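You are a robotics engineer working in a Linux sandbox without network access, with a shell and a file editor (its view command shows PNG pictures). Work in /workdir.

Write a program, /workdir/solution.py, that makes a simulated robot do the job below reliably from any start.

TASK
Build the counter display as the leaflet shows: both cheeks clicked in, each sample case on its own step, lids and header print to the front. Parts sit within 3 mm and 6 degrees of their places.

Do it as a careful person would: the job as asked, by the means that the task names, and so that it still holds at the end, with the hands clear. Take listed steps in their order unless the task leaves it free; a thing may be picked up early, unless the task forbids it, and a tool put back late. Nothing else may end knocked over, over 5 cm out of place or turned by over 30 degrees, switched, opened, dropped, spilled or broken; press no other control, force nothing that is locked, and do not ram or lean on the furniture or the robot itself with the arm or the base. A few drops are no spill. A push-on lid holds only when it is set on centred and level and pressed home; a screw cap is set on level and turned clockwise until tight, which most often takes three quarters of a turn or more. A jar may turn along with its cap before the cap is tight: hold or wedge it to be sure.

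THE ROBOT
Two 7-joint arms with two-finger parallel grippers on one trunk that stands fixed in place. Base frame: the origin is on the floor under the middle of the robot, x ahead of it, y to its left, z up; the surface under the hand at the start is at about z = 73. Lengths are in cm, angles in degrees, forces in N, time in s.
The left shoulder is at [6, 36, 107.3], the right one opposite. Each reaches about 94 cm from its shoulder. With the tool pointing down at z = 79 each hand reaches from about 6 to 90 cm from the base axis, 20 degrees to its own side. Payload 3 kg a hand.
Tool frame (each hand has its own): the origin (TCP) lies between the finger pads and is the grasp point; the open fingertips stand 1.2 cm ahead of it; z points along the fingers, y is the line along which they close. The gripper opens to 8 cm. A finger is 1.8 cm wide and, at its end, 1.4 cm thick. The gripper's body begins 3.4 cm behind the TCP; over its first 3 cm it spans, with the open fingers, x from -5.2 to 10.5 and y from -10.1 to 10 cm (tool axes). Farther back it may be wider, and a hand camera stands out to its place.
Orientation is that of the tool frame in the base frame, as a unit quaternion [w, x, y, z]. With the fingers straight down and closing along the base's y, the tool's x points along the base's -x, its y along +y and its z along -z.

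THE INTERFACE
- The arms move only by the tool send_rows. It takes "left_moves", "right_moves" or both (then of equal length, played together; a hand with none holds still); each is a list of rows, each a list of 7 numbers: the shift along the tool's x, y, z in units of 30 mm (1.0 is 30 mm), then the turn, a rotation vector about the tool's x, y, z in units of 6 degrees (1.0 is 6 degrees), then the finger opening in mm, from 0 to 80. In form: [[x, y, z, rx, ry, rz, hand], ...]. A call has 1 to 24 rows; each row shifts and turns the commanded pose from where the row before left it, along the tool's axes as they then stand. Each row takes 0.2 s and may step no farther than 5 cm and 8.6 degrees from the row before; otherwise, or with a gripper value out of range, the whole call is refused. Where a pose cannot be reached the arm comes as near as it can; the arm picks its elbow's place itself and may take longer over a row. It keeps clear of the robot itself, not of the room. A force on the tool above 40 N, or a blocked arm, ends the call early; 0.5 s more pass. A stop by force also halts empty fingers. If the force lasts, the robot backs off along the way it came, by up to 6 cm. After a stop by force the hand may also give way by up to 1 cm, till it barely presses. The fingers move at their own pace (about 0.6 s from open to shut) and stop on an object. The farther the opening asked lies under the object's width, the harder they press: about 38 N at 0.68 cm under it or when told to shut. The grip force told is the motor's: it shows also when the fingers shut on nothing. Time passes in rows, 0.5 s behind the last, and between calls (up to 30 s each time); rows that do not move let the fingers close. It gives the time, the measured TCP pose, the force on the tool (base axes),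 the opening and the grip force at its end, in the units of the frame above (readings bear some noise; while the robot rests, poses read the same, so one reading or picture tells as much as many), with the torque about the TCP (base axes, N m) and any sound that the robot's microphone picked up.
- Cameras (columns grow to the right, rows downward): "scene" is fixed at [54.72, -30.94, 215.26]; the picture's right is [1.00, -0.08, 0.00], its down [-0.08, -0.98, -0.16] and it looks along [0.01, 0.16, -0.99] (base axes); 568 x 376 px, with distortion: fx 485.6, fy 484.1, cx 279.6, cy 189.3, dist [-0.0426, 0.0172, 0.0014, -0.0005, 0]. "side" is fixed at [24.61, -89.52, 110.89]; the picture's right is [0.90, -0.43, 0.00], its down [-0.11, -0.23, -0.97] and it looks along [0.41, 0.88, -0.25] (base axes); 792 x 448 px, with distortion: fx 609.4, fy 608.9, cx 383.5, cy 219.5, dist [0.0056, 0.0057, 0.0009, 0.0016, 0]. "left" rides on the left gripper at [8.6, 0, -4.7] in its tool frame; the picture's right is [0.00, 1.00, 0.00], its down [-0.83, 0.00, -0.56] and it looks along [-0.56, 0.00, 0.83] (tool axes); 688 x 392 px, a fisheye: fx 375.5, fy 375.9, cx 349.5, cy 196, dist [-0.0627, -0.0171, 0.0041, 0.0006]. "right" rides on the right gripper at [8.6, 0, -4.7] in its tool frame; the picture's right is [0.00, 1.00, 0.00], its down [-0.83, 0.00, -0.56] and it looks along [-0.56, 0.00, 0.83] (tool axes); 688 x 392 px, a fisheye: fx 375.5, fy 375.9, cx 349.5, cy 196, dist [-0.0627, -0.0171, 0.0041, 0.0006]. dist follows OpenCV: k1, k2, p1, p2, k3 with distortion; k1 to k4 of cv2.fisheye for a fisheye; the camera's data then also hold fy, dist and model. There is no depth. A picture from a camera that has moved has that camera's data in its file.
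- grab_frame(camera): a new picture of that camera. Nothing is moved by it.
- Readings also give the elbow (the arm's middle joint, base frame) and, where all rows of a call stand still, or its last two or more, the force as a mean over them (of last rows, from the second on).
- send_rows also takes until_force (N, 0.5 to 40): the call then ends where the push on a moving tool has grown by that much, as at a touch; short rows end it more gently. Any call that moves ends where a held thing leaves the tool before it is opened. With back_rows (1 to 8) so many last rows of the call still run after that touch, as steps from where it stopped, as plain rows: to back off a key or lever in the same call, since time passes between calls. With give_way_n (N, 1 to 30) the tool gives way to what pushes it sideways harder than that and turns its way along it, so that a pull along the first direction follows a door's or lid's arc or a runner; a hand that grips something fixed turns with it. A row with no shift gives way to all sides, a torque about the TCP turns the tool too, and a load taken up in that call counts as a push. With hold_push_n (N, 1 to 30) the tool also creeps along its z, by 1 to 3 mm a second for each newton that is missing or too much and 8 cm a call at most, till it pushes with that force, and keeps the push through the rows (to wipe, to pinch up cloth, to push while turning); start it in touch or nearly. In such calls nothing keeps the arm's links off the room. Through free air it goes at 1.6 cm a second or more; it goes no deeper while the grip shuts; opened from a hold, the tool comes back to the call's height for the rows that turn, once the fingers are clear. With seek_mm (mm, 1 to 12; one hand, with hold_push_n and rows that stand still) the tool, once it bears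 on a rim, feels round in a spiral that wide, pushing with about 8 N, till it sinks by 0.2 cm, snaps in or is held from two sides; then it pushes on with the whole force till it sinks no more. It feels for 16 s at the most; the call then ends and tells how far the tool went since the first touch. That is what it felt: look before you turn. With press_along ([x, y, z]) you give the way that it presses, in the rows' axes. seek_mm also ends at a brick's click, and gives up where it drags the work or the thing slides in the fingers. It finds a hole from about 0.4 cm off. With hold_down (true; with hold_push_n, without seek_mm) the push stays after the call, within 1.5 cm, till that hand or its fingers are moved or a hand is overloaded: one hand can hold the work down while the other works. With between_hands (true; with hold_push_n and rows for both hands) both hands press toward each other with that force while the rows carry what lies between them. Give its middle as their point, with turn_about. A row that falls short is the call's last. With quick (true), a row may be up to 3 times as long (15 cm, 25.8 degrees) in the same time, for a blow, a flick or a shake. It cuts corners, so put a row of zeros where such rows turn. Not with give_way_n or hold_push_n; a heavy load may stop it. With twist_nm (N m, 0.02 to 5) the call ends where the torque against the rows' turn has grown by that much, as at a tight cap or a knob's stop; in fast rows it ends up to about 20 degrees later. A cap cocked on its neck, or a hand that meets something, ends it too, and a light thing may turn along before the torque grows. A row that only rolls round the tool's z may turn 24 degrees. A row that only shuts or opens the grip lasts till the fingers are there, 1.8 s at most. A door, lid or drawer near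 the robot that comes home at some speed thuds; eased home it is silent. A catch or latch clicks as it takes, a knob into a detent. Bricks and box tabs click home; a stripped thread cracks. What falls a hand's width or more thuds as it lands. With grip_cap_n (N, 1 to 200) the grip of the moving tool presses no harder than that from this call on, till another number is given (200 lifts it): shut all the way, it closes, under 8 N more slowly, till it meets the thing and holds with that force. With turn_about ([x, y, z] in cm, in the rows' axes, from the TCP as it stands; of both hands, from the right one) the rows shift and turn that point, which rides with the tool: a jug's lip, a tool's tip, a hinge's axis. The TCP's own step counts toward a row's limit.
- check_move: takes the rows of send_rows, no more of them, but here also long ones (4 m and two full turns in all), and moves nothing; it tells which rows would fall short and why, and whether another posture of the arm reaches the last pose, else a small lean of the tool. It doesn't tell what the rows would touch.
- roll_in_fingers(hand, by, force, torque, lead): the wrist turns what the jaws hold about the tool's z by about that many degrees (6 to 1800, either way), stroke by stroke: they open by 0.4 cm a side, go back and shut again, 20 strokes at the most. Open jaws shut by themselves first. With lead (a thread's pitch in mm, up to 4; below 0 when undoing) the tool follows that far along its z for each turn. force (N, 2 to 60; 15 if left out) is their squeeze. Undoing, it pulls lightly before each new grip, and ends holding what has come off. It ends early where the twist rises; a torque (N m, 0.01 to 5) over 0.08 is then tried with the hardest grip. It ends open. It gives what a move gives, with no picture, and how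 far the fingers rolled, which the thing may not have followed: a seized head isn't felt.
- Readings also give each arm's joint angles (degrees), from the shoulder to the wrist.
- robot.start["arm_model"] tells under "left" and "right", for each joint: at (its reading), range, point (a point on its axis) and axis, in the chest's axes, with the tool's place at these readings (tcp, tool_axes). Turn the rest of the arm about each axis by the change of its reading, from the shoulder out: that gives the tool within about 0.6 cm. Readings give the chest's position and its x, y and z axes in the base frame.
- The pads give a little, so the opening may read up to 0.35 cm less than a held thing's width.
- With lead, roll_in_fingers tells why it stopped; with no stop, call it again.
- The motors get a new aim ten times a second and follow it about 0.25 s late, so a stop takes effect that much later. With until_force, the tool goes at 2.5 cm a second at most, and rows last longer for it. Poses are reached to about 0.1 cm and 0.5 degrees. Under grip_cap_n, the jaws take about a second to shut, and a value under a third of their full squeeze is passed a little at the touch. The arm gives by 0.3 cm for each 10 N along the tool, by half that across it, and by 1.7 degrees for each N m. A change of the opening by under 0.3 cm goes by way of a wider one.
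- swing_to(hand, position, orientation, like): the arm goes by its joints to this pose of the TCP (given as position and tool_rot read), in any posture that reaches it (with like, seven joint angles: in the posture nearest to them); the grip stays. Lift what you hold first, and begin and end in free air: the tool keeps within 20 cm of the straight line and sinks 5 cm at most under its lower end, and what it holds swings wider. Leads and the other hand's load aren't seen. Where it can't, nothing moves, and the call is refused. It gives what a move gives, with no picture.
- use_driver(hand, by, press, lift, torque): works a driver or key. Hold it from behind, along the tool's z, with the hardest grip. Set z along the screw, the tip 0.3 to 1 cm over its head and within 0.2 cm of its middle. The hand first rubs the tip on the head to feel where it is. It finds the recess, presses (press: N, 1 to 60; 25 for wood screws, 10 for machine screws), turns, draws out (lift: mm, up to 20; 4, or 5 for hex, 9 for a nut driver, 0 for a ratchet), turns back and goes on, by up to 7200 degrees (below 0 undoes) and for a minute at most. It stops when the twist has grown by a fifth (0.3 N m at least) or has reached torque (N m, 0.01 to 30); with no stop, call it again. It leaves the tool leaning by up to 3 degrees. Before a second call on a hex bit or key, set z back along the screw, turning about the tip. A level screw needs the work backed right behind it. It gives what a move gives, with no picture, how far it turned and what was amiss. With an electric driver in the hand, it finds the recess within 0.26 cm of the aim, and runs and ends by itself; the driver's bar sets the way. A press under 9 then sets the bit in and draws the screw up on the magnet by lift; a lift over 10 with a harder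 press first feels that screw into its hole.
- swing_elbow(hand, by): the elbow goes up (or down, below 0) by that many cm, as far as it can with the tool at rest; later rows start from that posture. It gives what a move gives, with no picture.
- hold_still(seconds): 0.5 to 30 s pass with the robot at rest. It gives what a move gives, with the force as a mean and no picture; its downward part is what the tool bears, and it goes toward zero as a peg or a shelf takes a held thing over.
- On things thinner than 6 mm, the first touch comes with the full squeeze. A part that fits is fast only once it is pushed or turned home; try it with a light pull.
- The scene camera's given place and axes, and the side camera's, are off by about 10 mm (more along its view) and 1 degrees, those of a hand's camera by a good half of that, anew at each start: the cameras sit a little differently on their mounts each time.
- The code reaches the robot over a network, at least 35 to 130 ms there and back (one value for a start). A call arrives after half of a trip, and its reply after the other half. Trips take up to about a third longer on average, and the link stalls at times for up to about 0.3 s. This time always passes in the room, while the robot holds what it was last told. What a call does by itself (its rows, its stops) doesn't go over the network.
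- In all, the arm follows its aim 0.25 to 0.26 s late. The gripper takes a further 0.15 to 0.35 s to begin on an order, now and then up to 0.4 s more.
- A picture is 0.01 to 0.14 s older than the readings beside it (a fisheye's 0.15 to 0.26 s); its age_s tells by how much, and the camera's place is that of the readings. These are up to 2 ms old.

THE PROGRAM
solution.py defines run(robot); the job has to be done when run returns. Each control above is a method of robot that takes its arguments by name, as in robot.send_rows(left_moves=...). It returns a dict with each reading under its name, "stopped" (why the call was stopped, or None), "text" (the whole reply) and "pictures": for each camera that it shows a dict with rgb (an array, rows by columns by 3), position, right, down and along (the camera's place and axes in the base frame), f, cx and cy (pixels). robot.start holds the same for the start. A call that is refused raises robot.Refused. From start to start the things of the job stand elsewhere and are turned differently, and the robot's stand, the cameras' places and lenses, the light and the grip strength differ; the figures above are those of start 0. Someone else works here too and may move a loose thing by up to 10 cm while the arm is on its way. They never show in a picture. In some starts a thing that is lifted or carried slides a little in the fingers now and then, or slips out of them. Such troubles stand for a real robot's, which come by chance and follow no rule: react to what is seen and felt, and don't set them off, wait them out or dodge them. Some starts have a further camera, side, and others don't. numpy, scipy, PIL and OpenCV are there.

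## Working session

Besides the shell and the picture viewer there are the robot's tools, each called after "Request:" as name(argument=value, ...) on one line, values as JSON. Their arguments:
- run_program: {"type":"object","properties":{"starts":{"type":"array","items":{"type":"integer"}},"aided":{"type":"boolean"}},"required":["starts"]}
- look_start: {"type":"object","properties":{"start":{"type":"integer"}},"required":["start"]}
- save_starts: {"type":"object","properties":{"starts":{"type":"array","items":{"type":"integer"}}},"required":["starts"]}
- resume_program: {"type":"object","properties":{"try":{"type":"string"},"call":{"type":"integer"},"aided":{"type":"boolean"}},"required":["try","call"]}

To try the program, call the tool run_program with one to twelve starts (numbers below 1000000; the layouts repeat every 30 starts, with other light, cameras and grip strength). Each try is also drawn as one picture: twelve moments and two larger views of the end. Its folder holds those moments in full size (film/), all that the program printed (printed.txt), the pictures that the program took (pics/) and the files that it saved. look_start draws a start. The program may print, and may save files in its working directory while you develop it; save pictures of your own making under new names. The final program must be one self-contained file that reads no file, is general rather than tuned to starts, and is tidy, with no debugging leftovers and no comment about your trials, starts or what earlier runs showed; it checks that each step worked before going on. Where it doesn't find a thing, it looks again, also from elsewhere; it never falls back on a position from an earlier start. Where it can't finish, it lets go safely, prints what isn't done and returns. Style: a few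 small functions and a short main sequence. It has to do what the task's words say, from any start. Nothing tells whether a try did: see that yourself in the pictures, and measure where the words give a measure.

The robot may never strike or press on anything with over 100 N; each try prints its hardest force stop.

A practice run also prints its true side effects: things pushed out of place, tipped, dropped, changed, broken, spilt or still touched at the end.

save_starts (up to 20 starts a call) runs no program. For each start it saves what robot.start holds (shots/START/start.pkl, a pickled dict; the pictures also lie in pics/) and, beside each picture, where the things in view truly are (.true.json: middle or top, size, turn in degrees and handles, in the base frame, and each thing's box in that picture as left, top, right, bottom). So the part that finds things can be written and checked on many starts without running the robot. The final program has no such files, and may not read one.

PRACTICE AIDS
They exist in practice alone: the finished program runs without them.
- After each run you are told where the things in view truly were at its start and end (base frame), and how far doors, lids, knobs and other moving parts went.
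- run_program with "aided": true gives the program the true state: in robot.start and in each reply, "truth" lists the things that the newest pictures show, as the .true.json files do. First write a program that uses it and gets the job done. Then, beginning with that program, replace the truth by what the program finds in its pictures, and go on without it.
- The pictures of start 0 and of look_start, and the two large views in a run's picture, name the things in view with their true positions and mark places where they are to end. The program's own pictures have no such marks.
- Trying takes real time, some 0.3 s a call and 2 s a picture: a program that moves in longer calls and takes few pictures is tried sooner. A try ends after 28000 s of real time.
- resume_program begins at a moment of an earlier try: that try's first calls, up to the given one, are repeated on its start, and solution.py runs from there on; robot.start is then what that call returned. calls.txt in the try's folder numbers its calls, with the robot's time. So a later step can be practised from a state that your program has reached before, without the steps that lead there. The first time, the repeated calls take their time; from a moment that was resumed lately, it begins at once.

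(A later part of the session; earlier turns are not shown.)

```bash
cd /workdir; ls; wc -l src/*.py; cat src/f_job.py
```

```text
P4.pkl
build.sh
cal006.pkl
cal43.pkl
cal45.pkl
dev.py
ed.py
ep.py
exp1.py
exp2.py
f.sh
faces.pkl
faces2.pkl
geo.py
h1.py
lg.sh
lib0.py
lv.py
main.py
mont.py
old
pics
runs
shots
show.py
solution.py
src
stage.sh
start0
t1.py
t10.py
t11.py
t12.py
t13.py
t14.py
t15.py
t16.py
t17.py
t18.py
t19.py
t2.py
t20.py
t21.py
t22.py
t23.py
t24.py
t25.py
t26.py
t27.py
t28.py
t29.py
t3.py
t30.py
t31.py
t32.py
t33.py
t34.py
t35.py
t36.py
t37.py
t38.py
t39.py
t4.py
t40.py
t41.py
t42.py
t43.py
t44.py
t45.py
t46.py
t47.py
t48.py
t49.py
t5.py
t50.py
t51.py
t52.py
t6.py
t7.py
t8.py
t9.py
tdev.py
v
vd.py
vis.py
x1.py
x2.py
x3.py
  228 src/a_geometry.py
  214 src/b_vision.py
   73 src/c_find.py
  157 src/d_arms.py
  215 src/e_survey.py
  243 src/f_job.py
  190 src/g_rescue.py
  128 src/h_main.py
  101 src/z_dev.py
 1549 total


# ---------------------------------------------------------------- moving a part

# gap: of the fingers around it; tips: heights of the fingertips on it, the deepest grip first; floor: how low
# over its place the fingertips may come; rim: how deep its place lies; rub: the force that takes it down;
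# shown: the share of its outline that must be seen in its place.
Handling = collections.namedtuple("Handling", "gap tips floor rim rub shown")
HANDLING = {"cheek": Handling(3.0, (6.8, 7.8), 0, 1.2, 6, 0.5),
            "lip": Handling(2.2, (1.6,), 0, 4.5, 10, 0.62),
            "case": Handling(3.3, (4.5, 5.4, 6.35), 6.25, 5.8, 4, 0.4),
            "header": Handling(3.0, (11.4, 12.1, 12.8), 0, 6.3, 10, 0.62)}


def tip_height(grip):
    return grip[2, 3] - 1.2 * abs(grip[2, 2]) - 0.9 * abs(grip[2, 0])


def stance(part):
    """The pose that a hand goes by; a part that leans but little is drawn upright by the fingers."""
    return upright(part.pose) if abs(part.pose[2, 0]) < 0.1 else part.pose


def grips(bench, part):
    """Hands and their poses on the top edge of a part, the deepest and plainest first."""
    own, heights = side_of(bench, part), HANDLING[part.kind].tips
    if part.kind == "cheek":
        options = [(own, tool((0, 0.3, 0), -90, 15), tips) for tips in heights]
    else:
        options = itertools.product((own, -own), (1, -1), (0, 1.25, -1.25, 2.5, -2.5, 3.5, 5.4), range(0, 95, 5), heights)
        options = [(side, tool((0, side * facing * offset, 0), -90 * side * facing, lean), tips)
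                   for side, facing, offset, lean, tips
                   in sorted(options, key=lambda o: 6 * (o[0] != own) - 15 * o[1] + abs(o[2]) + o[3] / 6 + 4 * o[4])]
    return [(bench.arms[side], up(T, tips - tip_height(T))) for side, T, tips in options]


def leeway(bench, part, opening, T):
    """How near the open hand comes to the board and the other parts on its way down to a pose."""
    shape, others = hand_shape(opening), [other for other in bench.parts if other is not part]
    return min(apply(T, shape.points)[:, 2].min() - BOARD, *(clearance(shape, up(T, rise), others) for rise in (0, 2, 5)))


def choose_grip(bench, part, goal, rim, can_take):
    """A hand and grip with which a part can be taken and then let down at the goal."""
    way, options = HANDLING[part.kind], grips(bench, part)
    alone = [Part(part.name, part.shape)]
    for least, height in ((0.2, 3.5), (0.2, 2), (0, 1.5)):
        for arm, grip in options:
            top, end = up(goal @ grip, rim + height), up(goal @ grip, max(0, way.floor - tip_height(grip)))
            if (arm.reaches(top) and arm.reaches(end) and can_take(arm, grip, top[2, 3], least)
                    and clearance(hand_shape(way.gap), grip, alone) > 0.3 and leeway(bench, part, way.gap, end) > least):
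                return arm, grip
    raise Trouble(f"no hand can take the {part.name} to its place")


def take_hold(arm, part, grip):
    """Shuts the fingers on a part, which they square up with the hand."""
    arm.fingers(0)
    if not 0.5 * part.shape.size[0] < arm.width < part.shape.size[0] + 0.5:
        raise Trouble(f"the fingers missed the {part.name}")
    _, y, z, roll, _, _ = six(grip @ inv(arm.pose) @ part.pose)
    arm.load = part
    part.put(arm.pose @ inv(grip) @ pose((0, y, z), (roll, 0, 0)), arm)


def pick(bench, part, goal, rim):
    """Grips a part for a move to the goal; one that stands on the board is looked at once more from just above."""
    way = HANDLING[part.kind]

    def can_take(arm, grip, level, least):
        T = stance(part) @ grip
        return arm.reaches(T) and arm.reaches(up(T, level - T[2, 3])) and leeway(bench, part, way.gap, T) > least

    arm, grip = choose_grip(bench, part, goal, rim, can_take)
    above = way.tips[-1] + 3.5 - tip_height(grip)
    arm.opening = way.gap + next((more for more in (1, 0.5) if leeway(bench, part, way.gap + more, stance(part) @ grip) > 0.6), 0)
    bench.travel(arm, stance(part) @ up(grip, above))
    lean = 5 * (part.kind == "header")
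    if part.base is None and track([arm.picture()], bench.parts, part, (0.2, 0.02, 0.01, 0.01, 0.2 + lean / 5, 1),
                                   (0.6, 0, 0, 0, lean, 2), (0.05, 1, 1, 1, 0.5, 1)) < 0.42:
        raise Trouble(f"the {part.name} is no longer where it was")
    part.origin = stance(part)
    arm.go(part.origin @ up(grip, above - 0.5))
    if arm.feel(part.origin @ grip, 4, 0.5):
        raise Trouble(f"the fingers met something at the {part.name}")
    take_hold(arm, part, grip)


def let_go(arm, base=None):
    part, arm.load = arm.load, None
    part.put(part.pose, base)
    arm.fingers(min(8, max(HANDLING[part.kind].gap, arm.width + 0.7)))
    arm.go(up(arm.aim, 5.5), 2)


def side_view(bench, arm, part):
    """The free hand's picture of a part, slantwise from the front; both hands also find the foot anew."""
    cheek = part.kind == "cheek"
    frame = pose(apply(part.pose, (0, 4 * cheek, 3)), (0, 0, heading(bench.foot.pose)))
    view = bench.look(bench.arms[-arm.side], frame, (0, 0, 0), 28, arm.side * (40 + 20 * cheek), 28, shy=True)
    track_foot(bench, [view, arm.picture()])
    return view


def gauge(bench, arm):
    """Measures how the load lies in the fingers."""
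    view = side_view(bench, arm, arm.load)
    if track([view], bench.things(), arm.load, IN_FINGERS, (0, 1.5, 3.6, 9, 0, 0), (1, 0.1, 0.1, 1.5, 1, 1)) < 0.5:
        raise Trouble(f"the {arm.load.name} cannot be made out in the fingers")


def beside(bench, part, gap):
    """A part's place; for a cheek that much farther from the steps."""
    return bench.foot.pose @ pose((0, gap * np.sign(part.place[1, 3]), 0)) @ part.place


def hover(bench, arm):
    """Carries the load over its place."""
    part = arm.load
    poses = [up(beside(bench, part, 1.3), HANDLING[part.kind].rim + height) @ inv(part.local) for height in (3.5, 2.5, 1.5)]
    arm.go(up(arm.aim, 2), 0.7)
    bench.travel(arm, next((T for T in poses if arm.reaches(T)), poses[-1]))


def enter(arm, home):
    """Dips the load's near corner into the opening, feels for the end wall and levels it there."""
    part, way = arm.load, HANDLING[arm.load.kind]
    near, half = np.sign(apply(inv(part.local), MOUNT[:3, 3])[1]), part.shape.size[1] / 2
    tilt = math.degrees(0.6 / half)
    push, play = (0.45, 0.12) if part.kind == "cheek" else (0.15, -0.05)    # past the wall, and back from it

    def hand(outward, height, tilt):
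        corner = pose((0, near * (half + outward), way.rim + height), (-near * tilt, 0, 0))
        return home @ corner @ pose((0, -near * half, 0)) @ inv(part.local)

    arm.settle(hand(-0.45, 0.7, tilt))
    if arm.feel(hand(-0.45, -0.6, tilt), 3):
        return False
    arm.feel(hand(push, -0.6, tilt), 3, 0.08)
    outward = near * apply(inv(home) @ part.pose, (0, near * half, 0))[1] - half
    arm.feel(hand(max(outward - play, -0.05), -0.6, 0), 5, angle=1)
    return apply(inv(home) @ part.pose, (0, -near * half, 0))[2] < way.rim - 0.3


def slot_in(bench, arm):
    """Lets a plate down into its slots, and presses a cheek until it snaps; tells whether that worked."""
    part, snaps = arm.load, arm.snaps
    home = beside(bench, part, 0.1)
    if not enter(arm, home):
        return False
    arm.lower(part.pose[2, 3] - home[2, 3] + 0.6, HANDLING[part.kind].rub)
    if part.kind != "cheek":
        return part.pose[2, 3] - home[2, 3] < 0.35
    for force in (18, 26):
        if arm.snaps == snaps and part.pose[2, 3] - home[2, 3] < 0.6:
            arm.lower(1.4, force, 0.15)
    part.clicked = arm.snaps > snaps
    return part.clicked


def set_down(bench, arm):
    """Lowers a case behind its lip, clear of the next step; tells whether it got there."""
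    part, way = arm.load, HANDLING["case"]
    home, lowest = bench.foot.pose @ part.place, way.floor - tip_height(inv(part.local))

    def steer(x, height):
        for _ in range(8):
            arm.go(home @ pose((x, 0, height)) @ inv(part.local), 2)
            if norm(apply(inv(home), part.pose[:3, 3])[:2] - (x, 0)) < 0.08:
                break

    steer(-0.2, min(part.pose[2, 3] - home[2, 3], way.rim + 1))
    if arm.feel(home @ pose((-0.2, 0, max(lowest, 0.4))) @ inv(part.local), way.rub):
        return False
    if lowest > 0.4:            # the fingers may go no deeper: the case slides down, and they take it by its top
        grip = up(inv(part.local), lowest)
        arm.load = None
        part.put(up(part.pose, home[2, 3] - part.pose[2, 3]))
        arm.fingers(way.gap)
        take_hold(arm, part, grip)
        arm.go(up(arm.aim, 0.3))
    steer(0, 0.15)
    return True


def insert(bench, arm):
    """Takes the load to its place; a case is only gauged if it does not go in at once."""
    part = arm.load
    if part.kind == "case":
        if (abs(six(inv(bench.foot.pose @ part.place) @ part.pose)) < (1, 1, 1, 9, 9, 9)).all():
            arm.go(up(arm.aim, 0.35))
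        else:
            hover(bench, arm)
            track_foot(bench, [arm.picture()])
        if set_down(bench, arm):
            return
    for _ in range(3):
        hover(bench, arm)
        gauge(bench, arm)
        if (set_down if part.kind == "case" else slot_in)(bench, arm):
            return
    raise Trouble(f"the {part.name} does not go in")


def inspect(bench, arm, part):
    """Measures how a part that has been let go sits in its place, and which way a case faces."""
    part.put(bench.foot.pose @ part.place, bench.foot)
    if part.kind == "case":
        views = [arm.picture(), bench.look(arm, part.pose, (-1.2, 0, 5.2), 20, 0, 10)]
        track_foot(bench, views)
        seen = track(views, bench.things(), part, ON_STEP, (0.6, 0.5, 0, 0, 0, 4), (0.1, 0.1, 1, 1, 1, 1))
        if (print_contrast(views[1], part, bench.parts) or LETTERED) < LETTERED:
            part.local = part.local @ turn(180)
    else:
        seen = track([side_view(bench, arm, part)], bench.things(), part, SEATED, (0, 0, 2, 4, 0, 0), (1, 1, 0.1, 1, 1, 1))
    if seen < HANDLING[part.kind].shown:
        part.put(part.pose)
        raise Trouble(f"the {part.name} is not to be seen in its place")
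    if part.kind != "case" and sits_right(bench, part):
        part.local = part.place


def sits_right(bench, part):
    if part.base is not bench.foot:
        return False
    x, y, z, roll, _, yaw = abs(six(inv(part.place) @ part.local))
    if part.kind == "case":
        return math.hypot(x, y) < 0.25 and yaw < 4
    return part.clicked if part.kind == "cheek" else z < 0.3 and roll < 3


def slide_header(bench, header):
    """Slides the header along its holder, out of the hand's way to the lips; tells whether it stands there."""
    home = apply(inv(bench.board), header.pose[:3, 3])
    goal = pose(bench.board[:3, 1] * (20.5 - home[1])) @ upright(header.pose)
    if not isinstance(header.base, Arm):
        pick(bench, header, goal, 0)
    arm = header.base
    arm.go(up(arm.aim, 0.15))
    arm.go(up(goal, 0.15) @ inv(header.local), 1)
    arm.lower(0.6, 3)
    let_go(arm)
    return True
```

```bash
cd /workdir; cat src/g_rescue.py src/h_main.py
```

```text
# ---------------------------------------------------------------- a lip or case that has fallen over

# The open fingers only just span a case: the near one pushes it along at its middle while the far one is
# let down behind it, and then both slide toward its end.  Push, depth, tilt and share of that slide:
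WEDGE = ((-0.6, -2.5, 6, 0), (-0.6, 0.5, 6, 0), (1.5, 0.4, 5.5, 0), (2.3, 0.4, 0, 0), (2.7, 1.4, 0, 0), (2.65, 1.4, 0, 1))
LYING = (0.02, 0.3, 0.3, 2, 0.3, 0.3)
MEETING = (56, 0, 103)                             # where one hand passes a part to the other


def lies(part):
    return abs(part.pose[2, 0]) > {"lip": 0.26, "case": 0.75}.get(part.kind, 1)


def lying_frame(part):
    """A frame in the middle of a lying part: y along it, z out of a case's upper face or straight up."""
    middle = part.pose @ pose((0, 0, part.shape.middle[2]))
    return middle @ pose(rot=(0, 90 * np.sign(middle[2, 0]), 0)) if part.kind == "case" else upright(middle)


def facing_away(T):
    """That pose made upright, and turned round if it faces the robot."""
    return upright(T) @ turn(180 * (abs(heading(T)) > 90))


def obstacles(bench, part):
    return bench.rails + [other for other in bench.parts if other is not part]


def edge_grip(bench, arm, part, shift=np.eye(4)):
    """An opening and a way down by which a hand can take a lying part by its long edges, near one end; or None."""
    frame, options = shift @ lying_frame(part), []
    sides = sorted((frame, frame @ turn(180)), key=lambda T: -arm.side * T[1, 1] + T[0, 1] / 2)
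    if part.kind == "case":
        top = apply(inv(lying_frame(part)) @ part.pose, part.shape.points)[:, 2].max()
        for side, way in itertools.product(sides, (1, -1)):
            options.append((8.0, [side @ pose((way * (4 - push), 3.5 * slide, top - depth), (0, way * tilt, 0))
                                  @ tool((-way * 4.015, 0, 1.2), -90) for push, depth, tilt, slide in WEDGE]))
    else:
        width, drop = 3.8 * abs(part.pose[2, 0]), 1.9 * abs(part.pose[2, 2]) + 0.15
        for depth, side, lean, offset in itertools.product((0.8, 0.4, 0, -0.5), sides, (0, 20), (3.5, 4.2, 2.8, 5, 5.6)):
            T = side @ tool((0, offset, 0), -90, lean)
            tips = max(BOARD + 0.1, frame[2, 3] + offset * (side[:3, 1] @ part.pose[:3, 1]) * part.pose[2, 1] - drop - depth)
            options.append((round(width + 1.8, 1), [up(T, tips + rise - tip_height(T)) for rise in (3.5, 0)]))
    others = obstacles(bench, part)
    return next(((opening, path) for opening, path in options
                 if all(arm.reaches(T) and clearance(hand_shape(opening), T, others) > 0.1 for T in path[::-1])), None)


def look_down(bench, arm, part):
    """Measures a lying part anew from above; a case that seems about flat on the board is taken to be so."""
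    frame = lying_frame(part)
    if part.kind == "case" and frame[2, 2] > 0.99 and frame[2, 3] < BOARD + 2:
        part.put(up(upright(frame), BOARD + 1.25 - frame[2, 3]) @ inv(frame) @ part.pose)
    view = bench.look(arm, facing_away(frame), (0, 0, 1), 20, -90 * arm.side, -20)
    if track([view], bench.parts, part, LYING, (0, 2, 2, 9, 0, 0), (1, 0.2, 0.2, 3, 1, 1), 3) < 0.6:
        raise Trouble(f"the {part.name} is no longer where it was")
    return view


def read_upper_face(bench, part, view):
    """Turns the pose of a lying case to match its lid; if that is underneath, its ends have kept their sides."""
    if part.pose[:3, 1] @ (bench.board if part.origin is None else part.origin)[:3, 1] < 0:
        part.put(part.pose @ part.flip(0))
    if part.pose[2, 0] < 0:
        part.put(part.pose @ part.flip(1))
    lid_down = part.pose
    options = [(LETTERED + 0.3, lid_down)]
    for axis in (1, 2):
        part.put(lid_down @ part.flip(axis))
        fit([view], bench.parts, {part: LYING}, (4, 3, 2))
        options.append((print_contrast(view, part, bench.parts) or 0, part.pose))
    part.put(max(options, key=lambda option: option[0])[1])
    fit([view], bench.parts, {part: LYING}, (4, 3, 2))


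def draw_along(bench, arm, path):
    """Sets the fingertips on what lies under the first pose, and presses on it along the others."""
    arm.opening = 5.0
    bench.travel(arm, up(path[0], 1.5))
    if arm.lower(2.8, 3):
        arm.send([up(T, arm.aim[2, 3] - T[2, 3]) for T in path], hold_push_n=6)
        arm.aim = arm.pose
    arm.go(up(arm.aim, 3))


def drag(bench, arm, part):
    """Draws a lying part to the nearest spot at which it can be gripped."""
    frame, others = facing_away(lying_frame(part)), obstacles(bench, part)
    top = apply(inv(frame) @ part.pose, part.shape.points)[:, 2].max() + 0.15
    hands = [tool((aside, 0, top + 1.2)) for aside in (0, part.shape.size[2] / 6, -part.shape.size[2] / 6)]
    snug = min(0, clearance(part.shape, part.pose, others)) - 0.2
    for along, across in sorted(itertools.product(range(-14, 15, 2), range(-12, 13, 2)), key=lambda s: abs(s[0]) + abs(s[1])):
        corner, goal = frame @ pose((0, along, 0)), frame @ pose((across, along, 0))
        path, (x, y, _) = steps(frame, corner, 0.5) + steps(corner, goal, 0.5), apply(inv(bench.board), goal[:3, 3])
        if (-15 < x < 14 and abs(y) < 40.5
                and all(clearance(part.shape, T @ inv(frame) @ part.pose, others) > snug for T in path[::-2])
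                and all(edge_grip(bench, arm, part, pose(miss) @ goal @ inv(frame)) for miss in ((0.4, 0.4, 0), (-0.4, -0.4, 0)))):
            for hand in hands:
                if all(arm.reaches(T @ hand) and clearance(hand_shape(5.0), T @ hand, others) > 0.05 for T in path[::2]):
                    draw_along(bench, arm, [T @ hand for T in [frame] + path])
                    part.put(goal @ inv(frame) @ part.pose)
                    return
    raise Trouble(f"the {part.name} lies where the fingers cannot get at it")


def stand_up(bench, part):
    """Tips a case that leans on something back onto its bottom, by its highest edge."""
    high = np.sign(part.pose[2, 0]) * 1.25
    frame = upright(part.pose @ pose((-high, 0, 0)))
    start, end = facing_away(part.pose @ pose((high, 0, 8))), facing_away(frame @ pose((2 * high, 0, 8)))
    draw_along(bench, bench.arms[side_of(bench, part)], [T @ tool((0, 0, 1.2)) for T in [start] + steps(start, end, 0.2)])
    part.put(frame @ pose((high, 0, 0)))


def fetch(bench, part):
    """Takes up a lying lip or case by its long edges; a lip that only leans may be drawn upright by that."""
    arm = bench.arms[side_of(bench, part)]
    view = look_down(bench, arm, part)
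    if not edge_grip(bench, arm, part):
        drag(bench, arm, part)
        view = look_down(bench, arm, part)
    if part.kind == "case":
        read_upper_face(bench, part, view)
    frame, grip = lying_frame(part), edge_grip(bench, arm, part)
    if not grip:
        raise Trouble(f"the fingers find no room at the {part.name}")
    arm.opening, path = grip
    part.origin = part.pose
    bench.travel(arm, up(path[0], 0.6))
    arm.settle(path[0])
    for T in path[1:]:
        arm.feel(T, 10 if part.kind == "case" else 3, 0.12)
    arm.fingers(0)
    if arm.width < (7 if part.kind == "case" else 0.15):
        raise Trouble(f"the fingers missed the {part.name}")
    lie = inv(frame) @ part.pose if arm.width > 2 else pose((0, 0, -1.9 * abs(part.pose[2, 2])))
    part.put(frame @ pose((apply(inv(frame), arm.pose[:3, 3])[0], 0, 0)) @ lie, arm)
    if part.kind == "lip" and (inv(part.local)[1, 3] * arm.side < 0):
        part.local = part.local @ part.flip(2)
    arm.load, part.origin = part, part.pose


def meeting(giver, grip):
    """The pose of the giving hand at which both hands are equally far from an easy posture."""
    easy = {side: pose(MEETING, (0, -25, 0)) @ tool((0, 0, 0), -90 * side) for side in (1, -1)}
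    half = six(inv(easy[giver.side]) @ easy[-giver.side] @ inv(giver.load.local @ grip))[3:] / 2
    return easy[giver.side] @ pose(rot=half), norm(half)


def withdraw(bench, arm):
    """Draws an open hand off a part that the other one holds, and parks it."""
    arm.go(arm.aim @ pose((0, 0, -4.5)), 0.7)
    arm.go(arm.aim @ pose((12, 0, -2)))
    bench.park(arm)


def hand_over(bench, giver):
    """Passes a part that is held by its long edges to the other hand, which takes it by its top."""
    part, taker = giver.load, bench.arms[-giver.side]
    way, goal = HANDLING[part.kind], bench.foot.pose @ part.place

    def can_take(arm, grip, level, least):
        return (arm is taker and meeting(giver, grip)[1] < 60
                and clearance(hand_shape(way.gap + 1), giver.pose @ part.local @ grip, [giver]) > 1 + 3 * least)

    giver.go(up(giver.aim, 2), 0.7)
    grip = choose_grip(bench, part, goal, way.rim, can_take)[1]
    bench.park(taker)
    bench.travel(giver, meeting(giver, grip)[0])
    taker.opening, views = way.gap + 1, [giver.picture()]
    bench.travel(taker, part.pose @ grip @ pose((12, 0, -9)))
    try:
        for _ in range(2):
            views.append(taker.picture())
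            if track(views, bench.things(), part, ANYHOW, (1.5, 1.5, 0.3, 0, 12, 12), (0.15, 0.3, 0.3, 1, 3, 2), 3) < 0.5:
                raise Trouble(f"the {part.name} cannot be made out in the fingers")
            grip = choose_grip(bench, part, goal, way.rim, can_take)[1]
            taker.go(part.pose @ up(grip, way.tips[-1] + 3.5 - tip_height(grip)), 2)
        if taker.feel(part.pose @ grip, 4, 0.5):
            raise Trouble(f"the fingers met something at the {part.name}")
        take_hold(taker, part, grip)
    except Trouble:
        taker.fingers(way.gap + 1)
        withdraw(bench, taker)
        raise
    giver.load, part.origin = None, bench.board @ pose((-16, 14 * taker.side, 0))
    giver.fingers(min(8.0, giver.width + 1))
    withdraw(bench, giver)


# ---------------------------------------------------------------- the job

COLOURS = ("black", "red", "yellow", "green", "blue")          # the leaflet's order, from the front
PATIENCE = 4                                                   # how often the same trouble is put up with


def take(bench, part):
    """Gets a part into a hand; a lip that has fallen among the others is left for last."""
    if part.base is None and part.kind == "lip" and lies(part):
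        other = next((lip for lip in bench.parts if lip.kind == "lip" and lip.base is None and not lies(lip)), part)
        part.local, other.local, part.origin = other.local, part.local, other.origin
    if part.base is None and lies(part):
        fetch(bench, part)
        return
    if part.base is None and part.kind == "case" and abs(part.pose[2, 0]) > 0.3:
        stand_up(bench, part)
    if part.base is None and part.kind in ("case", "header"):
        keep_looking(read_face, bench, part)
    pick(bench, part, bench.foot.pose @ part.place, HANDLING[part.kind].rim)


def put_in(bench, part):
    """Takes a part from wherever it is to its place; tells whether it then sits right."""
    if not sits_right(bench, part):
        if not isinstance(part.base, Arm):
            take(bench, part)
        if part.base.width > part.shape.size[0] + 1.7:
            hand_over(bench, part.base)
        arm = part.base
        insert(bench, arm)
        let_go(arm, bench.foot)
        inspect(bench, arm, part)
    return sits_right(bench, part)


def put_back(bench, arm):
    """Sets the load down where it was taken from."""
    goal = arm.load.origin @ inv(arm.load.local)
    bench.travel(arm, up(goal, 11))
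    arm.feel(up(goal, -1), 5)
    let_go(arm)


def back_off(arm):
    """Opens an empty hand that may still be around something, and lifts it clear."""
    if not arm.load and arm.opening < 8:
        arm.fingers(max(arm.opening, 3.3))
        arm.go(up(arm.aim, 5), 2)


def look_again(bench, part):
    """Finds the foot and a part anew after a failed step: in the fingers, in its place or on the board."""
    over_place = part.base is not None or norm((part.pose - bench.foot.pose @ part.place)[:2, 3]) < 3
    if part.base is None and part.origin is not None:
        part.put(part.origin)
    for arm in bench.arms.values():
        back_off(arm)
    keep_looking(find_foot, bench)
    if isinstance(part.base, Arm):
        return
    side = side_of(bench, part)
    if over_place:
        with contextlib.suppress(Trouble):
            return inspect(bench, bench.arms[side], part)
        part.put(part.origin)
    keep_looking(relocate, bench, part)


def persist(step, bench, part):
    """Repeats a step on a part until it has worked; a grip with which it fails twice is given up."""
    lost, holders, troubles = False, [None], collections.Counter()
    for _ in range(12):
        try:
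            if lost:
                if isinstance(part.base, Arm) and holders[-2:] == [part.base] * 2:
                    put_back(bench, part.base)
                    holders.append(None)
                look_again(bench, part)
            if step(bench, part):
                return
            lost = False
        except Trouble as trouble:
            print(trouble)
            lost, holders = True, holders + [part.base]
            troubles[str(trouble)] += 1
            if troubles[str(trouble)] > PATIENCE:
                break
    raise Trouble(f"the {part.name} could not be put in")


def clear_hands(bench):
    """Sets down what a hand still holds, where it was taken from, and parks both hands."""
    for arm in bench.arms.values():
        with contextlib.suppress(Trouble):
            if arm.load:
                put_back(bench, arm)
        with contextlib.suppress(Trouble):
            back_off(arm)
            bench.park(arm)


def kit():
    """The parts with their places on the foot, in the leaflet's order."""
    cheeks = [Part(f"{name} cheek", cheek_shape(side), place=pose((0, side * 7, 0.6), (0, 0, 90)))
              for name, side in (("left", 1), ("right", -1))]
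    lips = [Part("white lip", LIP, place=pose((4 * step - 10, 0, 1.8 + 2 * step))) for step in range(5)]
    cases = [Part(f"{colour} case", CASE, place=pose((4 * step - 8, 0, 1.8 + 2 * step))) for step, colour in enumerate(COLOURS)]
    return cheeks, lips, cases, Part("header", HEADER, place=pose((10, 0, 9.8)))


def run(robot):
    bench = Bench(robot)
    cheeks, lips, cases, header = kit()
    parts = cheeks + lips + cases + [header]
    try:
        overview = keep_looking(survey_foot, bench, cheeks)
        keep_looking(survey_plates, bench, lips, header, overview)
        keep_looking(survey_cases, bench, cases)
        bench.rails = rails(bench.board, cheeks + lips + [header])
        for part in parts:
            if part is lips[0]:
                persist(slide_header, bench, header)
            persist(put_in, bench, part)
    except (Trouble, robot.Refused) as trouble:
        print(f"Stopped: {trouble}.  Not in place:", ", ".join(part.name for part in parts if not sits_right(bench, part)))
    clear_hands(bench)
```

```bash
cd /workdir; cat src/a_geometry.py src/b_vision.py
```

```text
"""Builds the counter display: two cheeks, five lips, five sample cases, the header card.

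Lengths are in cm, angles in degrees, poses are 4x4 matrices.  Every part has its origin in the
middle of its bottom face, z up and x through its thickness; the foot's x points to the back of the
display.  Parts are found by fitting their outlines to the pictures of the hand cameras.  One hand
carries a part, and the other hand's camera checks how it lies in the fingers before it goes in.
"""
import collections
import contextlib
import functools
import itertools
import math

import cv2
import numpy as np
from numpy.linalg import inv, norm
from scipy.optimize import least_squares
from scipy.spatial.transform import Rotation


BOARD = 74.2               # height of the kit board on the table
PARK = (45, 42, 110)       # where the left hand is out of the way; the right one opposite


class Trouble(Exception):
    """A step did not work."""


class OutOfReach(Trouble):
    """An arm fell short of a pose."""


# ---------------------------------------------------------------- poses

def pose(xyz=(0, 0, 0), rot=(0, 0, 0)):
    T = np.eye(4)
    T[:3, :3] = Rotation.from_rotvec(rot, degrees=True).as_matrix()
    T[:3, 3] = xyz
    return T


def six(T):
    """Shift and rotation vector of a pose."""
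    return np.r_[T[:3, 3], Rotation.from_matrix(T[:3, :3]).as_rotvec(degrees=True)]


def apply(T, points):
    return np.asarray(points) @ T[:3, :3].T + T[:3, 3]


def up(T, height):
    return pose((0, 0, height)) @ T


def turn(yaw):
    return pose(rot=(0, 0, yaw))


def heading(T):
    return math.degrees(math.atan2(-T[0, 1], T[1, 1]))


def upright(T):
    return pose(T[:3, 3], (0, 0, heading(T)))


def tool(xyz, yaw=0, lean=0):
    """A hand pointing down, its camera facing yaw, its wrist leaning to the camera's side."""
    return pose(xyz, (0, 0, yaw)) @ pose(rot=(0, 180 - lean, 0))


def steps(A, B, length, angle=7.5):
    """Poses from A (left out) to B; the heading turns without passing 180 degrees."""
    yaw = heading(B) - heading(A)
    rest = six(inv(A) @ turn(-yaw) @ B)[3:]
    shift = B[:3, 3] - A[:3, 3]
    count = max(1, math.ceil(norm(shift) / length), math.ceil((abs(yaw) + norm(rest)) / angle))
    return [pose(A[:3, 3] + shift * s, (0, 0, yaw * s)) @ pose(-A[:3, 3]) @ A @ pose(rot=rest * s)
            for s in np.arange(1, count + 1) / count]


# ---------------------------------------------------------------- shapes

def prism(profile, x0, x1):
    """Bounding planes of a convex, counter-clockwise (y, z) profile drawn out along x."""
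    a = np.array(profile, float)
    side = np.roll(a, -1, 0) - a
    ny, nz = (np.c_[side[:, 1], -side[:, 0]] / norm(side, axis=1)[:, None]).T
    return np.vstack([np.c_[0 * ny, ny, nz, ny * a[:, 0] + nz * a[:, 1]],
                      [1, 0, 0, max(x0, x1)], [-1, 0, 0, -min(x0, x1)]])


def rims(profile, x0, x1):
    """The edges of such a prism."""
    edges = []
    for a, b in zip(profile, profile[1:] + profile[:1]):
        edges += [((x0, *a), (x1, *a))] + [((x, *a), (x, *b)) for x in (x0, x1)]
    return edges


def rectangle(y0, y1, z0, z1):
    return [(min(y0, y1), z0), (max(y0, y1), z0), (max(y0, y1), z1), (min(y0, y1), z1)]


def box(x0, x1, *rest):
    return prism(rectangle(*rest), x0, x1)


class Shape:
    """Convex solids, and points with directions along the edges that show in pictures."""

    def __init__(self, solids, edges, gap=0.4, creased=False):
        self.solids, self.creased = np.array(solids), creased
        points, ways = [], []
        for a, b in np.array(edges, float):
            length = norm(b - a)
            marks = np.linspace(0.3, length - 0.3, int((length - 0.6) / gap) + 2) if length > 0.9 else [length / 2]
            points += [a + (b - a) * m / length for m in marks]
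            ways += [(b - a) / length] * len(marks)
        self.points, self.ways = np.array(points), np.array(ways)
        low, high = np.min(edges, (0, 1)), np.max(edges, (0, 1))
        self.middle, self.size = (low + high) / 2, high - low

    def showing(self, eye):
        """Which edge points stand out, seen from the eye: the silhouette, or all that face the eye."""
        shown = ~hidden(eye, self.points, self.solids)
        return shown if self.creased else shown & ~hidden(2 * self.points - eye, self.points, self.solids)


def boxes(*sizes, gap=0.4):
    edges = [edge for size in sizes for edge in rims(rectangle(*size[2:]), *size[:2])]
    return Shape([box(*size) for size in sizes], edges, gap)


def cheek_shape(side):
    """A cheek, its y toward the front of the display; the lips' rails are on its inner face."""
    rails = [box(-side * 0.4, -side * 0.8, y - 0.5, y + 0.5, 6.3 - y / 2, 9.3 - y / 2) for y in range(10, -10, -4)]
    rails.append(box(-side * 0.4, -side * 0.8, -10.5, -9.5, 9.3, 14.8))
    profile = [(-10.63, 0), (10.63, 0), (10.63, 5.57), (-10.63, 15.8)]
    return Shape([prism(profile, -0.4, 0.4), *rails], rims(profile, -0.4, 0.4), creased=True)


def case_shape():
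    """A case without its low, bevelled lid, whose frame would be taken for the bottom edge."""
    profile = rectangle(-6.17, 6.17, 0, 7.93)
    return Shape([prism(profile, -0.95, 1.2)], [(a, b) for a, b in rims(profile, -0.95, 1.2) if a[2] or b[2]])


def foot_shape():
    xs, zs = (-10.6, -6.6, -2.6, 1.4, 5.4, 10.6), (1.8, 3.8, 5.8, 7.8, 9.8)
    solids = [box(-11.6, 11.6, -8.8, 8.8, 0, 0.6)] + [box(x, 10.6, -6.55, 6.55, 0, z) for x, z in zip(xs, zs)]
    edges = [((x, -6.55, z), (x, 6.55, z)) for i, z in enumerate(zs) for x in xs[i:i + 2]][1:]
    for s in (1, -1):
        solids += [box(-11.6, 11.6, s * 7.65, s * 8.8, 0, 1.8), box(s * 10.78, s * 11.6, -8.8, 8.8, 0, 1.8)]
        edges += [((s * 11.58, -8.8, 1.8), (s * 11.58, 8.8, 1.8)), ((-11.6, s * 8.8, 1.8), (11.6, s * 8.8, 1.8)),
                  ((-10.78, s * 7.65, 1.8), (10.78, s * 7.65, 1.8))]
        edges += [((xs[i], s * 6.55, z), (xs[i + 1], s * 6.55, z)) for i, z in enumerate(zs)]
        edges += [((x, s * 6.55, z - 2), (x, s * 6.55, z)) for x, z in zip(xs[1:], zs[1:])]
    return Shape(solids, edges, creased=True)


@functools.lru_cache(None)
def hand_shape(width):
    """Body, rear block, camera, wrist and fingers in the tool frame."""
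    fingers = [size for w, s in ((width / 2, 1), (-width / 2, -1))
               for size in ((-0.9, 0.9, w, w + s * 1.45, -1.1, 1.2), (-1.1, 1.1, w, w + s * 2.6, -3.4, -1.1))]
    return boxes((-2.1, 2.1, -10.2, 10.2, -10.8, -3.4), (-5.2, -2.1, -1.7, 1.7, -8, -4.4),
                 (2.1, 10.8, -1.5, 1.5, -8, -4.9), (-4.4, 4.4, -4.4, 4.4, -26, -10.8), *fingers, gap=1.2)


@functools.lru_cache(None)
def pad_shape(width):
    """The border between a finger and its black pad, and the pad's end, on the camera's side."""
    corners = [[(0.9, s * (width / 2 + y), z) for y, z in ((0.92, -0.62), (0.92, 0.88), (-0.05, 0.88))] for s in (1, -1)]
    return Shape([], [edge for line in corners for edge in zip(line, line[1:])], 0.1)


FOOT = foot_shape()
LIP = boxes((-0.15, 0.15, -6.55, 6.55, 0, 3.8))
CASE = case_shape()
HEADER = boxes((-0.15, 0.15, -6.55, 6.55, 0, 15.2))


class Part:
    """A thing with a pose of its own, or one given relative to the hand or part that holds it."""

    def __init__(self, name, shape, local=np.eye(4), place=None):
        self.name, self.shape, self.local, self.kind = name, shape, local, name.split()[-1]
        self.place, self.origin = place, None          # where it belongs on the foot; where it last stood
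        self.base, self.camera, self.clicked = None, None, False

    @property
    def pose(self):
        return self.local if self.base is None else self.base.pose @ self.local

    def put(self, T, base=None):
        self.base, self.local = base, T if base is None else inv(base.pose) @ T

    def flip(self, axis):
        """Half a turn about the part's own x, y or z, which leaves a box where it is."""
        middle = np.array((0, 0, self.shape.size[2] / 2))
        return pose(middle, 180 * np.eye(3)[axis]) @ pose(-middle)


def hidden(eye, points, solids):
    """Which points lie behind one of the solids, seen from the eye."""
    way = eye - points
    start = points + way * (0.06 / norm(way, axis=1))[:, None]
    room = solids[:, :, 3:] - 0.002 - solids[:, :, :3] @ start.T
    rate = solids[:, :, :3] @ way.T
    t = room / np.where(abs(rate) < 1e-9, 1e-9, rate)
    return (np.where(rate <= -1e-9, t, 0).max(1).clip(0) < np.where(rate > -1e-9, t, 1).min(1).clip(None, 1)).any(0)


def outside(points, solids):
    """About how far each point lies outside the solids; below 0 inside."""
    return (solids[:, :, :3] @ points.T - solids[:, :, 3:]).max(1).min(0)


def clearance(shape, T, parts):
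    """About how near a shape at that pose comes to the parts."""
    nearest = 5.0
    for part in parts:
        M, other = inv(part.pose) @ T, part.shape
        if norm(apply(M, shape.middle) - other.middle) < (norm(shape.size) + norm(other.size)) / 2 + nearest:
            nearest = min(nearest, outside(apply(M, shape.points), other.solids).min(),
                          outside(apply(inv(M), other.points), shape.solids).min())
    return nearest


# ---------------------------------------------------------------- pictures

MOUNT = pose((8.6, 0, -4.7), (0, -34.2, 0)) @ pose(rot=(0, 0, 90))     # how a hand camera is meant to sit


class Camera:
    """How a hand camera really sits in the tool frame."""

    def __init__(self):
        self.local = MOUNT


class View:
    """A picture of a hand camera."""

    def __init__(self, picture, camera, hand, width):
        self.lens, self.camera, self.tool = picture, camera, hand
        self.rgb = picture["rgb"].astype(np.float32)
        self.pads = Part("pads", pad_shape(round(width, 2)), self.tool)
        self.fingers = np.array([box(-x, x, s * (width / 2 - 0.15), s * (width / 2 + y), z0, z1) for s in (1, -1)
                                 for x, y, z0, z1 in ((1.2, 1.7, -1.3, 1.5), (1.4, 2.9, -5, -0.5))])

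    @property
    def pose(self):
        return self.tool @ self.camera.local

    def pixels(self, points):
        """Pixel places of points given in the camera's frame."""
        lens, k = self.lens, self.lens["dist"]
        r = np.hypot(points[..., 0], points[..., 1]) + 1e-9
        a = np.minimum(np.arctan2(r, points[..., 2]), 1.5)
        a2 = a * a
        scale = a * (1 + a2 * (k[0] + a2 * (k[1] + a2 * (k[2] + a2 * k[3])))) / r
        return np.stack([lens["f"] * points[..., 0] * scale + lens["cx"],
                         lens["fy"] * points[..., 1] * scale + lens["cy"]], -1)

    def project(self, points):
        return self.pixels(apply(inv(self.pose), points))

    def shows(self, uv):
        height, width = self.rgb.shape[:2]
        u, v = uv[..., 0], uv[..., 1]
        return ((u > 5) & (u < width - 6) & (v > 5) & (v < height - 6)
                & (np.hypot(u - self.lens["cx"], v - self.lens["cy"]) < 0.92 * self.lens["f"]))

    def sees(self, points, parts):
        """Which of these points are in the picture and not behind the fingers or the parts."""
        seen = self.shows(self.project(points))
        for T, solids in [(self.tool, self.fingers)] + [(p.pose, p.shape.solids) for p in parts if p.camera is not self.camera]:
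            back = inv(T)
            seen[seen] = ~hidden(apply(back, self.pose[:3, 3]), apply(back, points[seen]), solids)
        return seen

    def edges(self, part, parts):
        """The visible edge points of a part, and points a little way along the edges, in its own frame."""
        shape, T = part.shape, part.pose
        seen = (self.shows(self.project(apply(T, shape.points))) if part is self.pads else
                self.sees(apply(T, shape.points), parts) & shape.showing(apply(inv(T), self.pose[:3, 3])))
        return np.array([shape.points[seen], shape.points[seen] + 0.02 * shape.ways[seen]])


def pieces(parts, part):
    """A part and what it bears."""
    return [part] + [other for other in parts if other.base is part]


def outlines(views, parts, chosen):
    """For each view and chosen part that it shows: own edge points, their pixels, normals in the picture."""
    for view, part in itertools.product(views, chosen):
        points = view.edges(part, parts)
        uv, farther = view.project(apply(part.pose, points))
        length = norm(farther - uv, axis=1)
        keep = length > 0.04
        if keep.any():
            yield view, part, points[0, keep], uv[keep], (farther - uv)[keep, ::-1] * (-1, 1) / length[keep, None]


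def sample(image, uv):
    grid = uv.reshape(len(uv), -1, 2).astype(np.float32)
    values = cv2.remap(image, grid[..., 0], grid[..., 1], cv2.INTER_CUBIC, borderMode=cv2.BORDER_REPLICATE)
    return values.reshape(uv.shape[:-1] + image.shape[2:])


def edge_profiles(view, uv, normals, reach):
    """Edge strength across each outline point, and the offsets at which it is taken."""
    across = np.arange(-reach - 1.5, reach + 1.6, 0.5)
    along = normals[:, ::-1] * (1, -1)
    grid = (uv[:, None, None] + across[:, None, None] * normals[:, None, None]
            + np.arange(-3, 4)[:, None] * along[:, None, None])
    colour = sample(view.rgb, grid).mean(2)
    return norm(colour[:, 4:] - colour[:, :-4], axis=2) / 12 ** 0.5, across[2:-2]


def nearest_edges(view, uv, normals, reach):
    """For each outline point the offset of the likeliest edge, and a weight (0 for none)."""
    strength, offsets = edge_profiles(view, uv, normals, reach)
    a, b, c, offsets = strength[:, :-2], strength[:, 1:-1], strength[:, 2:], offsets[1:-1]
    score = np.where((b >= a) & (b > c) & (b > 1.5), np.minimum(b, 12) ** 0.5 * np.exp(-(offsets / reach) ** 2), 0)
    best = np.arange(len(uv)), score.argmax(1)
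    a, b, c = a[best], b[best], c[best]
    found = score[best] > 0
    return (found * (offsets[best[1]] + 0.25 * (a - c) / np.minimum(a - 2 * b + c, -1e-6)),
            found * np.minimum(b / 6, 1))


def match_edges(views, parts, free, reach):
    """Pairs outline points with edges in the views: those of free parts, and the finger pads for a free camera."""
    matches, chosen = [], [part for part in parts if part in free or part.base in free]
    for view in views:
        for _, part, points, uv, normals in outlines([view], parts, chosen + [view.pads] * (view.camera in free)):
            offsets, weights = nearest_edges(view, uv, normals, reach)
            matches.append((view, part, points, uv + offsets[:, None] * normals, normals, weights))
    return matches


def fit(views, parts, free, reaches=(6, 4, 2.5, 2)):
    """Moves the free parts and cameras, each with six sigmas of its own, onto the pictures' edges."""
    columns = {thing: slice(6 * i, 6 * i + 6) for i, thing in enumerate(free)}
    first = {thing: thing.local for thing in free}
    prior = np.concatenate([np.array(sigmas, float) for sigmas in free.values()]) ** -2.0
    change = np.zeros(len(prior))

    def slopes(points, gradient):
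        return np.c_[gradient, np.radians(np.cross(points, gradient))]

    for reach in reaches:
        matches = match_edges(views, parts, free, reach)
        for _ in range(4):
            normal, pull = np.diag(prior), prior * change
            for view, part, points, targets, normals, weights in matches:
                M = inv(view.pose) @ part.pose
                seen = apply(M, points)
                across = ((view.pixels(seen + np.eye(4, 3)[:, None] * 1e-3) - targets) * normals).sum(2)
                miss, gradient = across[3], (across[:3] - across[3]).T / 1e-3
                J = np.zeros((len(points), len(prior)))
                if view.camera in free:
                    J[:, columns[view.camera]] = -slopes(seen, gradient)
                if part in free:
                    J[:, columns[part]] = slopes(points, gradient @ M[:3, :3])
                if part.base in free:
                    J[:, columns[part.base]] = slopes(apply(part.local, points), gradient @ (M @ inv(part.local))[:3, :3])
                weighted = J.T * weights / (1 + (4 * miss / reach) ** 2) / 4
                normal += weighted @ J
                pull += weighted @ miss
            change -= np.linalg.solve(normal, pull)
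            for thing, column in columns.items():
                thing.local = first[thing] @ pose(change[column][:3], change[column][3:])


def support(views, parts, part):
    """The share of the visible outline of a part, and of what it bears, that lies on edges in the pictures."""
    hits = [np.zeros(10)]
    for view, _, _, uv, normals in outlines(views, parts, pieces(parts, part)):
        offsets, weights = nearest_edges(view, uv, normals, 2)
        hits.append((abs(offsets) < 1.3) * np.minimum(2 * weights, 1))
    return float(np.concatenate(hits).mean())


@functools.lru_cache(16)
def edge_maps(view, slack):
    """For eight directions, how clear an edge lies within slack pixels of each pixel."""
    smooth = cv2.GaussianBlur(np.sqrt(view.rgb + 5), (0, 0), 1)
    gx, gy = (cv2.Sobel(smooth, cv2.CV_32F, *d) / 8 for d in ((1, 0), (0, 1)))
    maps = []
    for angle in np.arange(8) * np.pi / 8:
        c, s = math.cos(angle), math.sin(angle)
        edge = (norm(gx * c + gy * s, axis=2) - 1.5 * norm(gx * s - gy * c, axis=2)).clip(0, 0.3) / 0.3
        edge = cv2.GaussianBlur(cv2.dilate(edge, np.ones((slack, slack))), (0, 0), 0.3 * slack + 0.5)
        maps.append(edge - 0.7 * cv2.blur(edge, (8 * slack + 9,) * 2))
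    return np.array(maps)


def search(views, parts, part, spans, steps, slack):
    """Puts a part at that pose on a grid around its present one whose outline is best seen."""
    axes = [np.arange(-(span // step), span // step + 1) * step if span else [0] for span, step in zip(spans, steps)]
    shifts = np.array(list(itertools.product(*axes[:3])), float)
    turns = [pose(part.shape.middle, rot) @ pose(-part.shape.middle) for rot in itertools.product(*axes[3:])]
    scores = np.zeros((len(turns), len(shifts)))
    for view in views:
        maps, M = edge_maps(view, slack), inv(view.pose) @ part.pose
        edges = np.hstack([apply(inv(part.pose) @ piece.pose, view.edges(piece, parts)) for piece in pieces(parts, part)])
        edges = edges[:, ::edges.shape[1] // 150 + 1]
        for score, T in zip(scores, turns):
            points, farther = apply(M @ T, edges)
            along = view.pixels(farther) - view.pixels(points)
            direction = np.rint(np.arctan2(along[:, 0], -along[:, 1]) * 8 / np.pi).astype(int) % 8
            uv = view.pixels((points + (shifts @ M[:3, :3].T)[:, None]).astype(np.float32))
            shown = view.shows(uv)
            u, v = np.moveaxis(np.rint(uv * shown[..., None]).astype(int), -1, 0)
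            score += (maps[direction, v, u] * shown).sum(1)
    best_turn, best_shift = np.unravel_index(scores.argmax(), scores.shape)
    part.local = part.local @ pose(shifts[best_shift]) @ turns[best_turn]


def sharpness(views, parts, part):
    """How strong the edges right under a part's outline are, from 0 to 1."""
    strengths = [edge_profiles(view, uv, normals, 0.5)[0].max(1)
                 for view, _, _, uv, normals in outlines(views, parts, pieces(parts, part))]
    return np.sqrt(np.concatenate([np.zeros(10), *strengths]).clip(0, 25) / 25).mean()


def track(views, parts, part, sigmas, spans, steps, slack=1):
    """Fits a part where it is believed to be, unless a search finds a better pose.  Returns the support."""
    believed = part.local
    fit(views, parts, {part: sigmas}, (4, 3, 2))
    near, to_beat = part.local, sharpness(views, parts, part) + 0.015
    part.local = believed
    search(views, parts, part, spans, steps, slack)
    fit(views, parts, {part: sigmas}, (3, 2, 2))
    if sharpness(views, parts, part) < to_beat:
        part.local = near
    return support(views, parts, part)
```

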